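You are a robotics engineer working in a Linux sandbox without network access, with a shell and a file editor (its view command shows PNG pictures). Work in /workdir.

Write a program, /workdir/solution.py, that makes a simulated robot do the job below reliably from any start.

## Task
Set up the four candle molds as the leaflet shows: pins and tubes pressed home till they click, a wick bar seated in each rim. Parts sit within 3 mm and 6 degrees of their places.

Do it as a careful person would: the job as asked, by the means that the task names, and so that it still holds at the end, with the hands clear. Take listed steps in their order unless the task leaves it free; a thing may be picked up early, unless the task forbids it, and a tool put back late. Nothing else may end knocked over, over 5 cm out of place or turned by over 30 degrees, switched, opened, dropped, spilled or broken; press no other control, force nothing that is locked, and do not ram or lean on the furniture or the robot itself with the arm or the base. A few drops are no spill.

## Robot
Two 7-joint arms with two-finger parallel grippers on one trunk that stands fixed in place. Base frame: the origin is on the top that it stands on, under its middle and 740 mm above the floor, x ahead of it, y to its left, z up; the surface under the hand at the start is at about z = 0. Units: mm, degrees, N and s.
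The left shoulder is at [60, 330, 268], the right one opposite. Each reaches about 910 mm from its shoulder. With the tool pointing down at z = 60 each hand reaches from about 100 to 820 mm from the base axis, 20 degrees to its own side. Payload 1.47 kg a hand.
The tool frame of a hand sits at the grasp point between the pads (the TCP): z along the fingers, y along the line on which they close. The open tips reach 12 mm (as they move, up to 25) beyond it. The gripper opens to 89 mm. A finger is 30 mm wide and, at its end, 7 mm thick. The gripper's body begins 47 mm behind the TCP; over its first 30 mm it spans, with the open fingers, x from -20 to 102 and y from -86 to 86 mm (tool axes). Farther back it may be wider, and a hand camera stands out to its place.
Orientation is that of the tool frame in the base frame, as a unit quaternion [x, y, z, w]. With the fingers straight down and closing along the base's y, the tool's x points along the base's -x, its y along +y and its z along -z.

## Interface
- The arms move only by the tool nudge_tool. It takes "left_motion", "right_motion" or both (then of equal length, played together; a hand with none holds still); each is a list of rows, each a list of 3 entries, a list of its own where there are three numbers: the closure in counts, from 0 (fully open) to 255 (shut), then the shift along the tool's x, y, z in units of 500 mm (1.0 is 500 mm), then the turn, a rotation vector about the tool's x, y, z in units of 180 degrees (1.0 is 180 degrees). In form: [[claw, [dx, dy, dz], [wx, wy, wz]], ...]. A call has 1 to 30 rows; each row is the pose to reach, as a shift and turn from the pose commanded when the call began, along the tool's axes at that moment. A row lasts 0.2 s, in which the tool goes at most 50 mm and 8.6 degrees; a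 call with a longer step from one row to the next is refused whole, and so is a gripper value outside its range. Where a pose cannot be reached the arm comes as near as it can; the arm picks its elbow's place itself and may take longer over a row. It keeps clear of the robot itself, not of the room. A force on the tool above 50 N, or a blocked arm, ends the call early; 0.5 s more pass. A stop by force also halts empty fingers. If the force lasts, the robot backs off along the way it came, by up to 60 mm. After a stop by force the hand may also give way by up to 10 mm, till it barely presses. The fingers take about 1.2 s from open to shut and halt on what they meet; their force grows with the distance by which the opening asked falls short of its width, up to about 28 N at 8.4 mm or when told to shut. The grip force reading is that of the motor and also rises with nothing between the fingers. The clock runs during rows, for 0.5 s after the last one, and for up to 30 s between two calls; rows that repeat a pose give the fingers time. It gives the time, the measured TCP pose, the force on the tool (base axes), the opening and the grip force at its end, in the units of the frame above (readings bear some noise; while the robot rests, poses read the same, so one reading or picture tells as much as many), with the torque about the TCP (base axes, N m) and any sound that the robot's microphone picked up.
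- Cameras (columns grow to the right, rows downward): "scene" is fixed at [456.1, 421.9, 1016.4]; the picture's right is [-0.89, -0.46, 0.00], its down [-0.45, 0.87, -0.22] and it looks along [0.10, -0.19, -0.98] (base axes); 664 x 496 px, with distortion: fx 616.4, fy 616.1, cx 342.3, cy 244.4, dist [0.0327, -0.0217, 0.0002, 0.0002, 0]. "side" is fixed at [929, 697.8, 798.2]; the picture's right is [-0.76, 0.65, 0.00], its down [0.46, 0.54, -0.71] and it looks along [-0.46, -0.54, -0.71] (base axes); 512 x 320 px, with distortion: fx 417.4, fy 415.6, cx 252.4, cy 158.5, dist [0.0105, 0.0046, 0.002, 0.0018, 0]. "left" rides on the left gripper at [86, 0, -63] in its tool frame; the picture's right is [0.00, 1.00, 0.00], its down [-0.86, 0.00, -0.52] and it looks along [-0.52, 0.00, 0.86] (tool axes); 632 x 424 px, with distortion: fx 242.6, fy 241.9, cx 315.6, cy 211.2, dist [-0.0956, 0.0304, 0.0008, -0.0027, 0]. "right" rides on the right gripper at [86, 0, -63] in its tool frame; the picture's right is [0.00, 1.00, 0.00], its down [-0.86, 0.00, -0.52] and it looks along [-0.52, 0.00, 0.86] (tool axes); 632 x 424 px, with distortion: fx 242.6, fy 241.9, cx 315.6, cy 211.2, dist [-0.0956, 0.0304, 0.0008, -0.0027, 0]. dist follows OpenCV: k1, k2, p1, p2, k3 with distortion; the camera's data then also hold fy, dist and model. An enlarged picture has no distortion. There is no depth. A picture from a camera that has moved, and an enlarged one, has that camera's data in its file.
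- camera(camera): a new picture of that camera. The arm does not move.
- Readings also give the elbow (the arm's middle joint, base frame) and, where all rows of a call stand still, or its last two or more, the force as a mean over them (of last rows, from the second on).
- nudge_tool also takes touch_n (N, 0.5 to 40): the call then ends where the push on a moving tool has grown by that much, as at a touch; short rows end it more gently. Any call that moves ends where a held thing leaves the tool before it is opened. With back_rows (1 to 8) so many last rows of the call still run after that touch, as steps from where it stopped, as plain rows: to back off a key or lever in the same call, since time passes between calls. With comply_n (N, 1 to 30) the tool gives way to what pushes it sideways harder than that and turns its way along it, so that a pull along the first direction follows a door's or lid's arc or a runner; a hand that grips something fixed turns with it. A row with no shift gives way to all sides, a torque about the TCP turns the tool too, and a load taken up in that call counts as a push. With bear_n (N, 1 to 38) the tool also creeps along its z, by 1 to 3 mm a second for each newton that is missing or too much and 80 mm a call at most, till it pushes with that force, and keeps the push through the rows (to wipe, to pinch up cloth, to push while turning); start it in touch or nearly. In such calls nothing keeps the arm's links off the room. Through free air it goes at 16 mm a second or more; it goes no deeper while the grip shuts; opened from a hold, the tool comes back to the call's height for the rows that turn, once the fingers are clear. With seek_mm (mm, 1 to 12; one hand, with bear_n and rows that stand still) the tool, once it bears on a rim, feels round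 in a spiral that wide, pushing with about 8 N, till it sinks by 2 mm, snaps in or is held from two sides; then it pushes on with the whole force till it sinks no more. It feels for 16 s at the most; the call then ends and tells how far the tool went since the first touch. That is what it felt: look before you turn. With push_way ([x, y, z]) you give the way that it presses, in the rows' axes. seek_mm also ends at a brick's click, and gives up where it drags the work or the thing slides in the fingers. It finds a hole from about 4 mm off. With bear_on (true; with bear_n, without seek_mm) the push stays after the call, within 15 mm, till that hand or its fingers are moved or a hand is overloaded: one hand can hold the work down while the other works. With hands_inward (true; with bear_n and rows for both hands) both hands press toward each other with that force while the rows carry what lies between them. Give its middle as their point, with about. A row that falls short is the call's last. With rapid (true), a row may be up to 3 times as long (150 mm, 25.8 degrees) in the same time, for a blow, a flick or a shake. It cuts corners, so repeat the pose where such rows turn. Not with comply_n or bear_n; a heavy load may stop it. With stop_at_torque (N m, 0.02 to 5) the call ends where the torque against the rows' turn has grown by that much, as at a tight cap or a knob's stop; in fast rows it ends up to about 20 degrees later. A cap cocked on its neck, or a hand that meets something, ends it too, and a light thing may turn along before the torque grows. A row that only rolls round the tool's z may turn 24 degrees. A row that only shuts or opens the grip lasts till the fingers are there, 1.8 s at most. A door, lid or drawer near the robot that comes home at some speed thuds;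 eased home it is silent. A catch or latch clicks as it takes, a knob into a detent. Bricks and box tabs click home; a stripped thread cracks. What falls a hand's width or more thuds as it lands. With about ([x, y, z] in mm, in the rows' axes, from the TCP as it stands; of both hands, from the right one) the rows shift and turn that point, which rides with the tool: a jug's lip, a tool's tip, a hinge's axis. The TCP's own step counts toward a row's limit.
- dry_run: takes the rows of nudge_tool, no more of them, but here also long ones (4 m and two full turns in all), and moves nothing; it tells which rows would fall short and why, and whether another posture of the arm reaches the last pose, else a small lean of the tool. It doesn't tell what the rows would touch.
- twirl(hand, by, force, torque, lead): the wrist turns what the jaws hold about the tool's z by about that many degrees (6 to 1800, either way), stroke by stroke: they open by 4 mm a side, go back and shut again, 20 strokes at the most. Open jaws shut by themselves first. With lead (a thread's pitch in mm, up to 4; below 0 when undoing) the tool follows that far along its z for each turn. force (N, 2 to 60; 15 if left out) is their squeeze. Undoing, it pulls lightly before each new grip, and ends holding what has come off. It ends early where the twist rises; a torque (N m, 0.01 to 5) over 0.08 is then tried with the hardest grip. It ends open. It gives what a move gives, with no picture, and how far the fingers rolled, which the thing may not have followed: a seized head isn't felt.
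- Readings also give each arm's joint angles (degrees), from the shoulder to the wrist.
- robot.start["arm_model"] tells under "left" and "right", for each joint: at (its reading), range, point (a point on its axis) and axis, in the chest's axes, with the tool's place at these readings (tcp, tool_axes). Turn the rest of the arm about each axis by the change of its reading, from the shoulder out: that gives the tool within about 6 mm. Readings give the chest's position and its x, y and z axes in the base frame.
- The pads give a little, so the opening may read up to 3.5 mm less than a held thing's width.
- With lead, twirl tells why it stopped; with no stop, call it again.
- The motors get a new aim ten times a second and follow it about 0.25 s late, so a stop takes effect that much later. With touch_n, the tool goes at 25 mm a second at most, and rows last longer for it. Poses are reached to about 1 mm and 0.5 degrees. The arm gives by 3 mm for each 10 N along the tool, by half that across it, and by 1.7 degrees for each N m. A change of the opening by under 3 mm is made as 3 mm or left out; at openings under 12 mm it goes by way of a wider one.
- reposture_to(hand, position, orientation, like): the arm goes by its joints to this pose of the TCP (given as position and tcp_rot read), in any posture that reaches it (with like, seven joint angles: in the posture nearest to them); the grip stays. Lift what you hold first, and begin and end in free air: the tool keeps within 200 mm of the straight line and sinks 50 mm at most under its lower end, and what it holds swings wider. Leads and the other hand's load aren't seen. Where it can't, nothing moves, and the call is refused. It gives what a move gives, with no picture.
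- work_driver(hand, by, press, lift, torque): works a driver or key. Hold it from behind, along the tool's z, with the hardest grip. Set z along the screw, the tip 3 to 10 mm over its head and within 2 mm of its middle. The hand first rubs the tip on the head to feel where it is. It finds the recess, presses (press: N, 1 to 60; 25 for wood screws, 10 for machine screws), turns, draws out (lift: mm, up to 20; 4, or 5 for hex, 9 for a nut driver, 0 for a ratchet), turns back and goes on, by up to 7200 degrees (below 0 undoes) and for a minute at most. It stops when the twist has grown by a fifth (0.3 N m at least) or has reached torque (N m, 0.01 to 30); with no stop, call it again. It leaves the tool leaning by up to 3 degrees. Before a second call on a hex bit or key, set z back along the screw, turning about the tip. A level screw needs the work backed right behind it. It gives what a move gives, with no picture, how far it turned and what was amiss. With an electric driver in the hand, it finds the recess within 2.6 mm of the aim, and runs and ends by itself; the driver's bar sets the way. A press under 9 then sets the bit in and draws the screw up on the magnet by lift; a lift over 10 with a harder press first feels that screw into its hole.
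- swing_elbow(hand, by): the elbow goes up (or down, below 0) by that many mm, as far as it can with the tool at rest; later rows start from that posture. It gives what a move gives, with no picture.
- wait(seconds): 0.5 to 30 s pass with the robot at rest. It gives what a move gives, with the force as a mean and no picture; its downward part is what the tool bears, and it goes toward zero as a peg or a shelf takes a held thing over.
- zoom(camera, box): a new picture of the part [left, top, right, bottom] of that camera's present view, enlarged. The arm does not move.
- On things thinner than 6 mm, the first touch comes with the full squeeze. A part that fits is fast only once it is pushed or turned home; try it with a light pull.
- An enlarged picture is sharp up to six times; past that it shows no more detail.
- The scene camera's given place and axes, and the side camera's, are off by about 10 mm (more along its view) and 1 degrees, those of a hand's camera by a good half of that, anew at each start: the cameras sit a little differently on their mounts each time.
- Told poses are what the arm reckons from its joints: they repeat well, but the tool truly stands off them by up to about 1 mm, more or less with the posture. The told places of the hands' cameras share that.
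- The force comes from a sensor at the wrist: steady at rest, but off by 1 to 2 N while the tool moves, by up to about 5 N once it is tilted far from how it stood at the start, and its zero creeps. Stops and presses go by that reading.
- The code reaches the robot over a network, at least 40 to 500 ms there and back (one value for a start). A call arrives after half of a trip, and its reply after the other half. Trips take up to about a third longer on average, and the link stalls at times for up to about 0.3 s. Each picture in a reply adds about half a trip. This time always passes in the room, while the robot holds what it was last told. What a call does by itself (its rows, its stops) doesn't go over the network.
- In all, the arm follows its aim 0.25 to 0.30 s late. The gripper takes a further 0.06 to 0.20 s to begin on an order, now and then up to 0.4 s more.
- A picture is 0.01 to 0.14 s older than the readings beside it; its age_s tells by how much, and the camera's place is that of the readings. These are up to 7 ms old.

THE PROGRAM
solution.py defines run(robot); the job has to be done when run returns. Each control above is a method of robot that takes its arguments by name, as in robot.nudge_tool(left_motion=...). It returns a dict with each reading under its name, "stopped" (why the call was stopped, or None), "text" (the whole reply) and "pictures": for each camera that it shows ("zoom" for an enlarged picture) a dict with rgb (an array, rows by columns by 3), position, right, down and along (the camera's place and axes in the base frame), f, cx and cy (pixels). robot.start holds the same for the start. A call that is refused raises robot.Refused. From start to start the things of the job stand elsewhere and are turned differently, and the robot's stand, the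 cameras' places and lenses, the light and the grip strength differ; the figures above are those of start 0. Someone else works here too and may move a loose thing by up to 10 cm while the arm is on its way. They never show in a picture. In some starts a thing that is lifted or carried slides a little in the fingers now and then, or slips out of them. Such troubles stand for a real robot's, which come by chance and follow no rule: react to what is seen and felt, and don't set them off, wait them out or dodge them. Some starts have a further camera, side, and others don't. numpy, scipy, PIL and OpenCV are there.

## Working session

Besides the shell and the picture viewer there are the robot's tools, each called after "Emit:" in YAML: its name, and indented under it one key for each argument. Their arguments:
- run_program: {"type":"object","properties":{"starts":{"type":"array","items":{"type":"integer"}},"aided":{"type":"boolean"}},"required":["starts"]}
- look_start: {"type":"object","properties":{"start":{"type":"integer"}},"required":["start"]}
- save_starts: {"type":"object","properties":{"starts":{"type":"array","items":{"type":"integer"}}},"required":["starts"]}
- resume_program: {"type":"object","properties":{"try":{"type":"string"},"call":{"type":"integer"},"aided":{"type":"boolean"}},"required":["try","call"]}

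Start 0 reads:
t: 0.0
left_position: [470.4, 435.5, 259.8]
left_tcp_rot: [0.002, 1.0, 0.001, 0.0]
left_wrist_force: [0.0, 0.0, 0.0]
left_wrist_torque: [0.0, 0.0, 0.0]
left_gripper_width: 88.7
left_finger_force: 0.0
left_joint angles: [-74.3, -17.9, 54.0, 121.9, 15.3, 69.4, 152.7]
left_elbow: [84.1, 260.0, 555.8]
right_position: [491.2, 3.5, 265.2]
right_tcp_rot: [0.0, 1.0, 0.0, 0.0]
right_wrist_force: [0.0, 0.0, 0.0]
right_wrist_torque: [0.0, 0.0, 0.0]
right_gripper_width: 88.7
right_finger_force: 0.0
right_joint angles: [22.2, 14.0, 17.8, 94.0, -4.4, 72.6, -139.3]
right_elbow: [164.9, -270.1, 539.9]
chest position: [-0.0, 0.0, 267.9]
chest axes: [[1.0, 0.0, 0.0], [0.0, 1.0, 0.0], [0.0, 0.0, 1.0]]
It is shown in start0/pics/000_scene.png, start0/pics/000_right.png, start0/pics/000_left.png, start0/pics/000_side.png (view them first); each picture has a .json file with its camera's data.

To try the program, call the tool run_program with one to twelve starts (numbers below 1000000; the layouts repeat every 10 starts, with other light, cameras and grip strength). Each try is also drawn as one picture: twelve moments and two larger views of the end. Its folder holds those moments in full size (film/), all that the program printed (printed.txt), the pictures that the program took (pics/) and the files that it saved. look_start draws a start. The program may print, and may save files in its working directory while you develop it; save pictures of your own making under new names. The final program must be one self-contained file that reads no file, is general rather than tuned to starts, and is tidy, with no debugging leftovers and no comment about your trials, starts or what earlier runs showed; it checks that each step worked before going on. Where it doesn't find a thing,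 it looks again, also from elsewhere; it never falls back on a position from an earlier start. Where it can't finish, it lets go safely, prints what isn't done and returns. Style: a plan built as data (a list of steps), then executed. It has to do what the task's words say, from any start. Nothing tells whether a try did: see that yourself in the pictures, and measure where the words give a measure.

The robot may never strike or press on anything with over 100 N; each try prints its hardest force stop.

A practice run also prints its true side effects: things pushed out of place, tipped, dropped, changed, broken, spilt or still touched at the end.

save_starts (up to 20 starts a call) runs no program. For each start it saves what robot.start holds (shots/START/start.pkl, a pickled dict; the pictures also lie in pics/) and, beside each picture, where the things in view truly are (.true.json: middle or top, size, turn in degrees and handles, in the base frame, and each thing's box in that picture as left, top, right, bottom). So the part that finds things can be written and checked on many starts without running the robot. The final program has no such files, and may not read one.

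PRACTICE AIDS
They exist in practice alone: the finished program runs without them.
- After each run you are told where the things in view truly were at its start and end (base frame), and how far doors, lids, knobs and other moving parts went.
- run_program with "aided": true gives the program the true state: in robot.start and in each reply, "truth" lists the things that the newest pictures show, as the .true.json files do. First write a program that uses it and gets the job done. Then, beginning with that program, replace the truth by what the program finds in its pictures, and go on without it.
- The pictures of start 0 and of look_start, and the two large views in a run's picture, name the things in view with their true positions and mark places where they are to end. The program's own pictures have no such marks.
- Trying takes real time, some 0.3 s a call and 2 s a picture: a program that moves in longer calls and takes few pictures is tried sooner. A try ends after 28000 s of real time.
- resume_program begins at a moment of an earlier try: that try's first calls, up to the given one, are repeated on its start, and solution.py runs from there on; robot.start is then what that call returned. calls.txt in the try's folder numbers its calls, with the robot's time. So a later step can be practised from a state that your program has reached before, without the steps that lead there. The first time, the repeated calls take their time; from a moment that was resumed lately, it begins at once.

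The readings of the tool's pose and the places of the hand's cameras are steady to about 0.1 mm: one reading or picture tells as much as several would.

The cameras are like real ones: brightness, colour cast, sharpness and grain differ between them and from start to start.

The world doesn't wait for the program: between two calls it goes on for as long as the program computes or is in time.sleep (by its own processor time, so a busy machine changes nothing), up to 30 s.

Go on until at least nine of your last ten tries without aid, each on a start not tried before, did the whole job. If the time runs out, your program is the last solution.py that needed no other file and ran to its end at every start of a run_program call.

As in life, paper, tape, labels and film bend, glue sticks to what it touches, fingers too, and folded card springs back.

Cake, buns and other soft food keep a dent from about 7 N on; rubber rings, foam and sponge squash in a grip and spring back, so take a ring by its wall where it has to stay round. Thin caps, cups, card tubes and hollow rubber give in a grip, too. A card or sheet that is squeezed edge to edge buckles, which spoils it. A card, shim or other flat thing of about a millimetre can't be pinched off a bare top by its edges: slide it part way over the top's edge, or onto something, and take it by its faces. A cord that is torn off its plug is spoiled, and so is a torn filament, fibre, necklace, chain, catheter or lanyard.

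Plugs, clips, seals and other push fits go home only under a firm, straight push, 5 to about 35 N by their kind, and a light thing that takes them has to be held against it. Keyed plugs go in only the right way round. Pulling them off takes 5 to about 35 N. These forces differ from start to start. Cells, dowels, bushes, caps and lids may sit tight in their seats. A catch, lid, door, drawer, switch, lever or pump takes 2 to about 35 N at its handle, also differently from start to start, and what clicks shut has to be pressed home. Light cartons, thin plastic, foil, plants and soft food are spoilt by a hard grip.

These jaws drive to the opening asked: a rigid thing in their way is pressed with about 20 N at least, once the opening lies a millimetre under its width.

```bash
cd /workdir; ls -laR . | head -50; cat start0/pics/*.json; nproc; free -g; python3 -V
```

```text
.:
total 16
drwxr-xr-x  4 agent agent 4096 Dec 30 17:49 .
drwxr-xr-x 22 root  root  4096 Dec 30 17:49 ..
drwxr-xr-x  2 agent agent 4096 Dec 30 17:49 pics
drwxr-xr-x  3 agent agent 4096 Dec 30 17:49 start0

./pics:
total 8
drwxr-xr-x 2 agent agent 4096 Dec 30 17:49 .
drwxr-xr-x 4 agent agent 4096 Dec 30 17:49 ..

./start0:
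total 12
drwxr-xr-x 3 agent agent 4096 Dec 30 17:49 .
drwxr-xr-x 4 agent agent 4096 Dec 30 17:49 ..
drwxr-xr-x 2 agent agent 4096 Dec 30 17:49 pics

./start0/pics:
total 1596
drwxr-xr-x 2 agent agent   4096 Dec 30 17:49 .
drwxr-xr-x 3 agent agent   4096 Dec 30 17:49 ..
-rw-r--r-- 1 agent agent    268 Jan  1  1970 000_left.json
-rw-r--r-- 1 agent agent 400167 Jan  1  1970 000_left.png
-rw-r--r-- 1 agent agent    263 Jan  1  1970 000_right.json
-rw-r--r-- 1 agent agent 397903 Jan  1  1970 000_right.png
-rw-r--r-- 1 agent agent    274 Jan  1  1970 000_scene.json
-rw-r--r-- 1 agent agent 487239 Jan  1  1970 000_scene.png
-rw-r--r-- 1 agent agent    269 Jan  1  1970 000_side.json
-rw-r--r-- 1 agent agent 316626 Jan  1  1970 000_side.png
{"position": [384.2, 435.6, 322.3], "right": [0.0039, 1.0, 0.0024], "down": [0.8557, -0.0046, 0.5176], "along": [0.5176, -0.0, -0.8557], "f": 242.6, "cx": 315.6, "cy": 211.2, "fy": 241.9, "dist": [-0.0956, 0.0304, 0.0008, -0.0027, 0], "model": "radial", "age_s": 0.03}{"position": [404.4, 1.9, 327.5], "right": [0.0004, 1.0, 0.0002], "down": [0.856, -0.0005, 0.517], "along": [0.517, -0.0, -0.856], "f": 242.6, "cx": 315.6, "cy": 211.2, "fy": 241.9, "dist": [-0.0956, 0.0304, 0.0008, -0.0027, 0], "model": "radial", "age_s": 0.045}{"position": [456.1, 421.9, 1016.4], "right": [-0.8882, -0.4595, 0.0], "down": [-0.4486, 0.867, -0.2169], "along": [0.0997, -0.1926, -0.9762], "f": 616.4, "cx": 342.3, "cy": 244.4, "fy": 616.1, "dist": [0.0327, -0.0217, 0.0002, 0.0002, 0], "model": "radial", "age_s": 0.032}{"position": [929.0, 697.8, 798.2], "right": [-0.76, 0.6499, 0.0], "down": [0.4586, 0.5363, -0.7085], "along": [-0.4605, -0.5385, -0.7057], "f": 417.4, "cx": 252.4, "cy": 158.5, "fy": 415.6, "dist": [0.0105, 0.0046, 0.002, 0.0018, 0], "model": "radial",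 "age_s": 0.029}2
               total        used        free      shared  buff/cache   available
Mem:               3           0           3           0           0           3
Swap:              0           0           0
Python 3.13.15
```

View /workdir/start0/pics/000_scene.png

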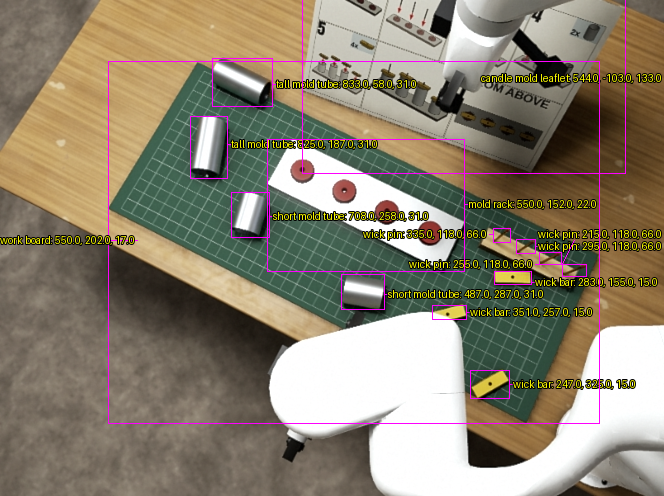

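View /workdir/start0/pics/000_right.png

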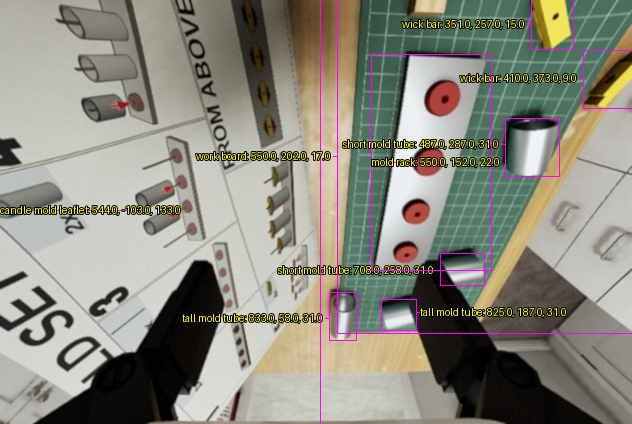

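View /workdir/start0/pics/000_left.png

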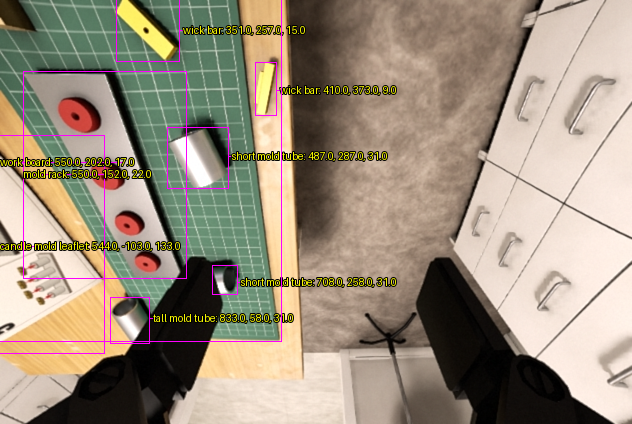

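View /workdir/start0/pics/000_side.png

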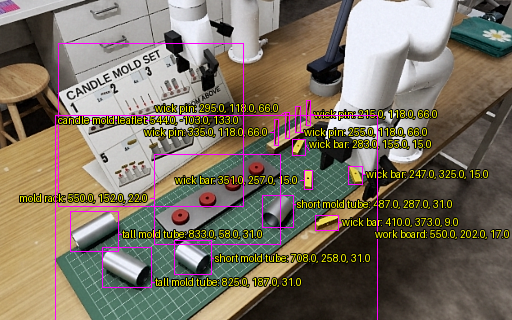

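Emit:
save_starts:
  starts: [0,1,2,3,4,5,6,7,8,9,10,11,12,13,14,15,16,17,18,19]

```text
shots/0: start.pkl, pics/000_scene.true.json, pics/000_right.true.json, pics/000_left.true.json, pics/000_side.true.json
shots/1: start.pkl, pics/000_scene.true.json, pics/000_right.true.json, pics/000_left.true.json, pics/000_side.true.json
shots/2: start.pkl, pics/000_scene.true.json, pics/000_right.true.json, pics/000_left.true.json, pics/000_side.true.json
shots/3: start.pkl, pics/000_scene.true.json, pics/000_right.true.json, pics/000_left.true.json, pics/000_side.true.json
shots/4: start.pkl, pics/000_scene.true.json, pics/000_right.true.json, pics/000_left.true.json, pics/000_side.true.json
shots/5: start.pkl, pics/000_scene.true.json, pics/000_right.true.json, pics/000_left.true.json, pics/000_side.true.json
shots/6: start.pkl, pics/000_scene.true.json, pics/000_right.true.json, pics/000_left.true.json, pics/000_side.true.json
shots/7: start.pkl, pics/000_scene.true.json, pics/000_right.true.json, pics/000_left.true.json, pics/000_side.true.json
shots/8: start.pkl, pics/000_scene.true.json, pics/000_right.true.json, pics/000_left.true.json, pics/000_side.true.json
shots/9: start.pkl, pics/000_scene.true.json, pics/000_right.true.json, pics/000_left.true.json, pics/000_side.true.json
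shots/10: start.pkl, pics/000_scene.true.json, pics/000_right.true.json, pics/000_left.true.json, pics/000_side.true.json
shots/11: start.pkl, pics/000_scene.true.json, pics/000_right.true.json, pics/000_left.true.json, pics/000_side.true.json
shots/12: start.pkl, pics/000_scene.true.json, pics/000_right.true.json, pics/000_left.true.json, pics/000_side.true.json
shots/13: start.pkl, pics/000_scene.true.json, pics/000_right.true.json, pics/000_left.true.json, pics/000_side.true.json
shots/14: start.pkl, pics/000_scene.true.json, pics/000_right.true.json, pics/000_left.true.json, pics/000_side.true.json
shots/15: start.pkl, pics/000_scene.true.json, pics/000_right.true.json, pics/000_left.true.json, pics/000_side.true.json
shots/16: start.pkl, pics/000_scene.true.json, pics/000_right.true.json, pics/000_left.true.json, pics/000_side.true.json
shots/17: start.pkl, pics/000_scene.true.json, pics/000_right.true.json, pics/000_left.true.json, pics/000_side.true.json
shots/18: start.pkl, pics/000_scene.true.json, pics/000_right.true.json, pics/000_left.true.json, pics/000_side.true.json
shots/19: start.pkl, pics/000_scene.true.json, pics/000_right.true.json, pics/000_left.true.json, pics/000_side.true.json
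```

Emit:
look_start:
  start: 1

```text
t: 0.0
left_position: [389.7, -38.1, 315.7]
left_tcp_rot: [0.0, 1.0, 0.0, 0.0]
left_wrist_force: [0.0, 0.0, 0.0]
left_wrist_torque: [0.0, 0.0, 0.0]
left_gripper_width: 88.8
left_finger_force: 0.0
left_joint angles: [37.9, 2.8, 10.5, 99.2, -0.5, 77.9, -131.5]
left_elbow: [106.1, 282.0, 558.1]
right_position: [384.4, -482.1, 345.9]
right_tcp_rot: [0.0, 1.0, 0.0, -0.001]
right_wrist_force: [0.0, 0.0, 0.0]
right_wrist_torque: [0.0, 0.0, 0.0]
right_gripper_width: 88.8
right_finger_force: 0.1
right_joint angles: [-62.6, -27.3, 28.7, 119.8, 12.7, 84.7, 142.2]
right_elbow: [39.2, -235.0, 550.0]
chest position: [-0.1, 0.1, 268.0]
chest axes: [[1.0, -0.0002, 0.0], [0.0002, 1.0, 0.0], [0.0, 0.0, 1.0]]
pictures: runs/002_start1/pics/000_scene.png, runs/002_start1/pics/000_right.png, runs/002_start1/pics/000_left.png, runs/002_start1/pics/000_side.png
```

```bash
cd /workdir; ls shots/0/pics; cat shots/0/pics/000_scene.true.json; echo; cat shots/0/pics/000_right.true.json; echo; python3 -c "
import pickle
s=pickle.load(open('shots/0/start.pkl','rb'))
for k,v in s.items():
    if k=='pictures':
        for c,p in v.items(): print(c,{a:(b.shape if hasattr(b,'shape') else b) for a,b in p.items()})
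    else: print(k,':',v)
"; pip list 2>/dev/null
```

```text
000_left.json
000_left.png
000_left.true.json
000_right.json
000_right.png
000_right.true.json
000_scene.json
000_scene.png
000_scene.true.json
000_side.json
000_side.png
000_side.true.json
{"time_s": 0.0, "things": [{"name": "wick bar", "centre": [351.0, 257.0, 15.0], "size": [56.0, 18.0, 14.0], "yaw": 41.0, "tilt": 0, "foot_top_z": [8.0, 22.0], "box": [432, 305, 466, 319]}, {"name": "wick bar", "centre": [247.0, 325.0, 15.0], "size": [56.0, 18.0, 14.0], "yaw": 56.0, "tilt": 0, "foot_top_z": [8.0, 22.0], "box": [470, 370, 509, 398]}, {"name": "wick bar", "centre": [410.0, 373.0, 9.0], "size": [56.0, 18.0, 14.0], "yaw": -16.0, "tilt": 90, "foot_top_z": [0.0, 18.0]}, {"name": "wick bar", "centre": [283.0, 155.0, 15.0], "size": [56.0, 18.0, 14.0], "yaw": -155.0, "tilt": 0, "foot_top_z": [8.0, 22.0], "box": [494, 271, 531, 284]}, {"name": "wick pin", "centre": [335.0, 118.0, 66.0], "size": [4.0, 4.0, 115.0], "yaw": -180.0, "tilt": 1, "foot_top_z": [8.0, 123.0], "box": [493, 228, 510, 242]}, {"name": "short mold tube", "centre": [487.0, 287.0, 31.0], "size": [47.0, 46.0, 60.0], "yaw": 106.0, "tilt": 90, "foot_top_z": [8.0, 54.0], "box": [341, 274, 384, 309]}, {"name": "wick pin", "centre": [295.0, 118.0, 66.0], "size": [4.0, 4.0, 115.0], "yaw": 180.0, "tilt": 1, "foot_top_z": [8.0, 123.0], "box": [516, 239, 535, 253]}, {"name": "tall mold tube", "centre": [833.0, 58.0, 31.0], "size": [47.0, 46.0, 90.0], "yaw": -90.0, "tilt": 90, "foot_top_z": [8.0, 54.0], "box": [212, 58, 272, 106]}, {"name": "wick pin", "centre": [255.0, 118.0, 66.0], "size": [4.0, 4.0, 115.0], "yaw": -180.0, "tilt": 1, "foot_top_z": [8.0, 123.0], "box": [539, 252, 561, 264]}, {"name": "tall mold tube", "centre": [825.0, 187.0, 31.0], "size": [47.0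, 46.0, 90.0], "yaw": 20.0, "tilt": 90, "foot_top_z": [8.0, 54.0], "box": [190, 116, 227, 178]}, {"name": "wick pin", "centre": [215.0, 118.0, 66.0], "size": [4.0, 4.0, 115.0], "yaw": 180.0, "tilt": 1, "foot_top_z": [8.0, 123.0], "box": [562, 264, 586, 276]}, {"name": "short mold tube", "centre": [708.0, 258.0, 31.0], "size": [47.0, 46.0, 60.0], "yaw": -167.0, "tilt": 90, "foot_top_z": [8.0, 54.0], "box": [231, 192, 269, 237]}, {"name": "candle mold leaflet", "centre": [544.0, -103.0, 133.0], "size": [420.0, 193.0, 265.0], "yaw": -174.0, "tilt": 0, "foot_top_z": [0.0, 265.0], "box": [302, -15, 625, 173]}, {"name": "mold rack", "centre": [550.0, 152.0, 22.0], "size": [320.0, 90.0, 28.0], "yaw": 180.0, "tilt": 0, "foot_top_z": [8.0, 36.0], "box": [267, 139, 464, 271]}, {"name": "work board", "centre": [550.0, 202.0, 17.0], "size": [760.0, 300.0, 34.0], "yaw": 180.0, "tilt": 0, "foot_top_z": [0.0, 34.0], "box": [108, 61, 599, 423]}]}
{"time_s": 0.0, "things": [{"name": "wick bar", "centre": [351.0, 257.0, 15.0], "size": [56.0, 18.0, 14.0], "yaw": 41.0, "tilt": 0, "foot_top_z": [8.0, 22.0], "box": [531, -5, 573, 49]}, {"name": "wick bar", "centre": [247.0, 325.0, 15.0], "size": [56.0, 18.0, 14.0], "yaw": 56.0, "tilt": 0, "foot_top_z": [8.0, 22.0]}, {"name": "wick bar", "centre": [410.0, 373.0, 9.0], "size": [56.0, 18.0, 14.0], "yaw": -16.0, "tilt": 90, "foot_top_z": [0.0, 18.0], "box": [583, 50, 645, 108]}, {"name": "wick bar", "centre": [283.0, 155.0, 15.0], "size": [56.0, 18.0, 14.0], "yaw": -155.0, "tilt": 0, "foot_top_z": [8.0, 22.0]}, {"name": "wick pin", "centre": [335.0, 118.0, 66.0], "size": [4.0, 4.0, 115.0], "yaw": -180.0, "tilt": 1, "foot_top_z": [8.0, 123.0]}, {"name": "short mold tube", "centre": [487.0, 287.0, 31.0], "size": [47.0, 46.0, 60.0], "yaw": 106.0, "tilt":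 90, "foot_top_z": [8.0, 54.0], "box": [505, 118, 559, 176]}, {"name": "wick pin", "centre": [295.0, 118.0, 66.0], "size": [4.0, 4.0, 115.0], "yaw": 180.0, "tilt": 1, "foot_top_z": [8.0, 123.0]}, {"name": "tall mold tube", "centre": [833.0, 58.0, 31.0], "size": [47.0, 46.0, 90.0], "yaw": -90.0, "tilt": 90, "foot_top_z": [8.0, 54.0], "box": [329, 292, 356, 340]}, {"name": "wick pin", "centre": [255.0, 118.0, 66.0], "size": [4.0, 4.0, 115.0], "yaw": -180.0, "tilt": 1, "foot_top_z": [8.0, 123.0]}, {"name": "tall mold tube", "centre": [825.0, 187.0, 31.0], "size": [47.0, 46.0, 90.0], "yaw": 20.0, "tilt": 90, "foot_top_z": [8.0, 54.0], "box": [381, 299, 416, 330]}, {"name": "wick pin", "centre": [215.0, 118.0, 66.0], "size": [4.0, 4.0, 115.0], "yaw": 180.0, "tilt": 1, "foot_top_z": [8.0, 123.0]}, {"name": "short mold tube", "centre": [708.0, 258.0, 31.0], "size": [47.0, 46.0, 60.0], "yaw": -167.0, "tilt": 90, "foot_top_z": [8.0, 54.0], "box": [440, 253, 484, 285]}, {"name": "candle mold leaflet", "centre": [544.0, -103.0, 133.0], "size": [420.0, 193.0, 265.0], "yaw": -174.0, "tilt": 0, "foot_top_z": [0.0, 265.0], "box": [-34, -19, 320, 434]}, {"name": "mold rack", "centre": [550.0, 152.0, 22.0], "size": [320.0, 90.0, 28.0], "yaw": 180.0, "tilt": 0, "foot_top_z": [8.0, 36.0], "box": [371, 54, 491, 270]}, {"name": "work board", "centre": [550.0, 202.0, 17.0], "size": [760.0, 300.0, 34.0], "yaw": 180.0, "tilt": 0, "foot_top_z": [0.0, 34.0], "box": [337, -15, 655, 333]}]}
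stopped : None
text : t: 0.0
left_position: [470.4, 435.5, 259.8]
left_tcp_rot: [0.002, 1.0, 0.001, 0.0]
left_wrist_force: [0.0, 0.0, 0.0]
left_wrist_torque: [0.0, 0.0, 0.0]
left_gripper_width: 88.7
left_finger_force: 0.0
left_joint angles: [-74.3, -17.9, 54.0, 121.9, 15.3, 69.4, 152.7]
left_elbow: [84.1, 260.0, 555.8]
right_position: [491.2, 3.5, 265.2]
right_tcp_rot: [0.0, 1.0, 0.0, 0.0]
right_wrist_force: [0.0, 0.0, 0.0]
right_wrist_torque: [0.0, 0.0, 0.0]
right_gripper_width: 88.7
right_finger_force: 0.0
right_joint angles: [22.2, 14.0, 17.8, 94.0, -4.4, 72.6, -139.3]
right_elbow: [164.9, -270.1, 539.9]
chest position: [-0.0, 0.0, 267.9]
chest axes: [[1.0, 0.0, 0.0], [0.0, 1.0, 0.0], [0.0, 0.0, 1.0]]
t : 0.0
left_position : [470.4, 435.5, 259.8]
left_tcp_rot : [0.002, 1.0, 0.001, 0.0]
left_wrist_force : [0.0, 0.0, 0.0]
left_wrist_torque : [0.0, 0.0, 0.0]
left_gripper_width : 88.7
left_finger_force : 0.0
left_joint angles : [-74.3, -17.9, 54.0, 121.9, 15.3, 69.4, 152.7]
left_elbow : [84.1, 260.0, 555.8]
right_position : [491.2, 3.5, 265.2]
right_tcp_rot : [0.0, 1.0, 0.0, 0.0]
right_wrist_force : [0.0, 0.0, 0.0]
right_wrist_torque : [0.0, 0.0, 0.0]
right_gripper_width : 88.7
right_finger_force : 0.0
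right_joint angles : [22.2, 14.0, 17.8, 94.0, -4.4, 72.6, -139.3]
right_elbow : [164.9, -270.1, 539.9]
chest position : [-0.0, 0.0, 267.9]
chest axes : [[1.0, 0.0, 0.0], [0.0, 1.0, 0.0], [0.0, 0.0, 1.0]]
scene {'position': (3,), 'right': (3,), 'down': (3,), 'along': (3,), 'f': 616.4, 'cx': 342.3, 'cy': 244.4, 'fy': 616.1, 'dist': (5,), 'model': 'radial', 'age_s': 0.032, 'rgb': (496, 664, 3)}
right {'position': (3,), 'right': (3,), 'down': (3,), 'along': (3,), 'f': 242.6, 'cx': 315.6, 'cy': 211.2, 'fy': 241.9, 'dist': (5,), 'model': 'radial', 'age_s': 0.045, 'rgb': (424, 632, 3)}
left {'position': (3,), 'right': (3,), 'down': (3,), 'along': (3,), 'f': 242.6, 'cx': 315.6, 'cy': 211.2, 'fy': 241.9, 'dist': (5,), 'model': 'radial', 'age_s': 0.03, 'rgb': (424, 632, 3)}
side {'position': (3,), 'right': (3,), 'down': (3,), 'along': (3,), 'f': 417.4, 'cx': 252.4, 'cy': 158.5, 'fy': 415.6, 'dist': (5,), 'model': 'radial', 'age_s': 0.029, 'rgb': (320, 512, 3)}
arm_model : {'left': {'at': [-74.28, -17.88, 54.01, 121.92, 15.26, 69.43, 152.7], 'range': [[-175.0, 175.0], [-116.0, 118.0], [-175.0, 175.0], [-3.0, 181.0], [-175.0, 175.0], [-95.0, 178.0], [-175.0, 175.0]], 'point': [[60.0, 330.0, 0.0], [60.0, 330.0, 0.0], [35.6, 243.4, 278.9], [84.5, 260.2, 288.4], [402.7, 400.1, 238.5], [402.7, 400.1, 238.5], [470.3, 435.0, 141.6]], 'axis': [[0.0, 0.0, -1.0], [-0.9626, 0.2709, 0.0], [0.0832, 0.2955, -0.9517], [-0.3571, 0.9004, 0.2484], [-0.8337, -0.4272, 0.3501], [-0.4554, 0.8903, 0.0019], [-0.0003, -0.0023, 1.0]], 'slides': [False, False, False, False, False, False, False], 'tcp': [470.4, 435.3, -8.2], 'tool_axes': [[-1.0, 0.0037, -0.0003], [0.0037, 1.0, 0.0023], [0.0003, 0.0023, -1.0]]}, 'right': {'at': [22.17, 14.02, 17.75, 94.02, -4.43, 72.64, -139.27], 'range': [[-175.0, 175.0], [-116.0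, 118.0], [-175.0, 175.0], [-3.0, 181.0], [-175.0, 175.0], [-95.0, 178.0], [-175.0, 175.0]], 'point': [[60.0, -330.0, 0.0], [60.0, -330.0, 0.0], [125.7, -303.2, 284.3], [164.6, -270.1, 272.2], [433.7, -46.2, 243.8], [433.7, -46.2, 243.8], [491.2, 3.4, 146.8]], 'axis': [[0.0, 0.0, 1.0], [-0.3773, 0.9261, 0.0], [0.2244, 0.0914, 0.9702], [-0.6333, 0.7704, 0.0739], [0.7231, 0.623, -0.2982], [-0.6527, 0.7576, 0.0002], [0.0, 0.0002, -1.0]], 'slides': [False, False, False, False, False, False, False], 'tcp': [491.2, 3.5, -3.0], 'tool_axes': [[-1.0, -0.0002, 0.0], [-0.0002, 1.0, 0.0002], [0.0, 0.0002, -1.0]]}}
```

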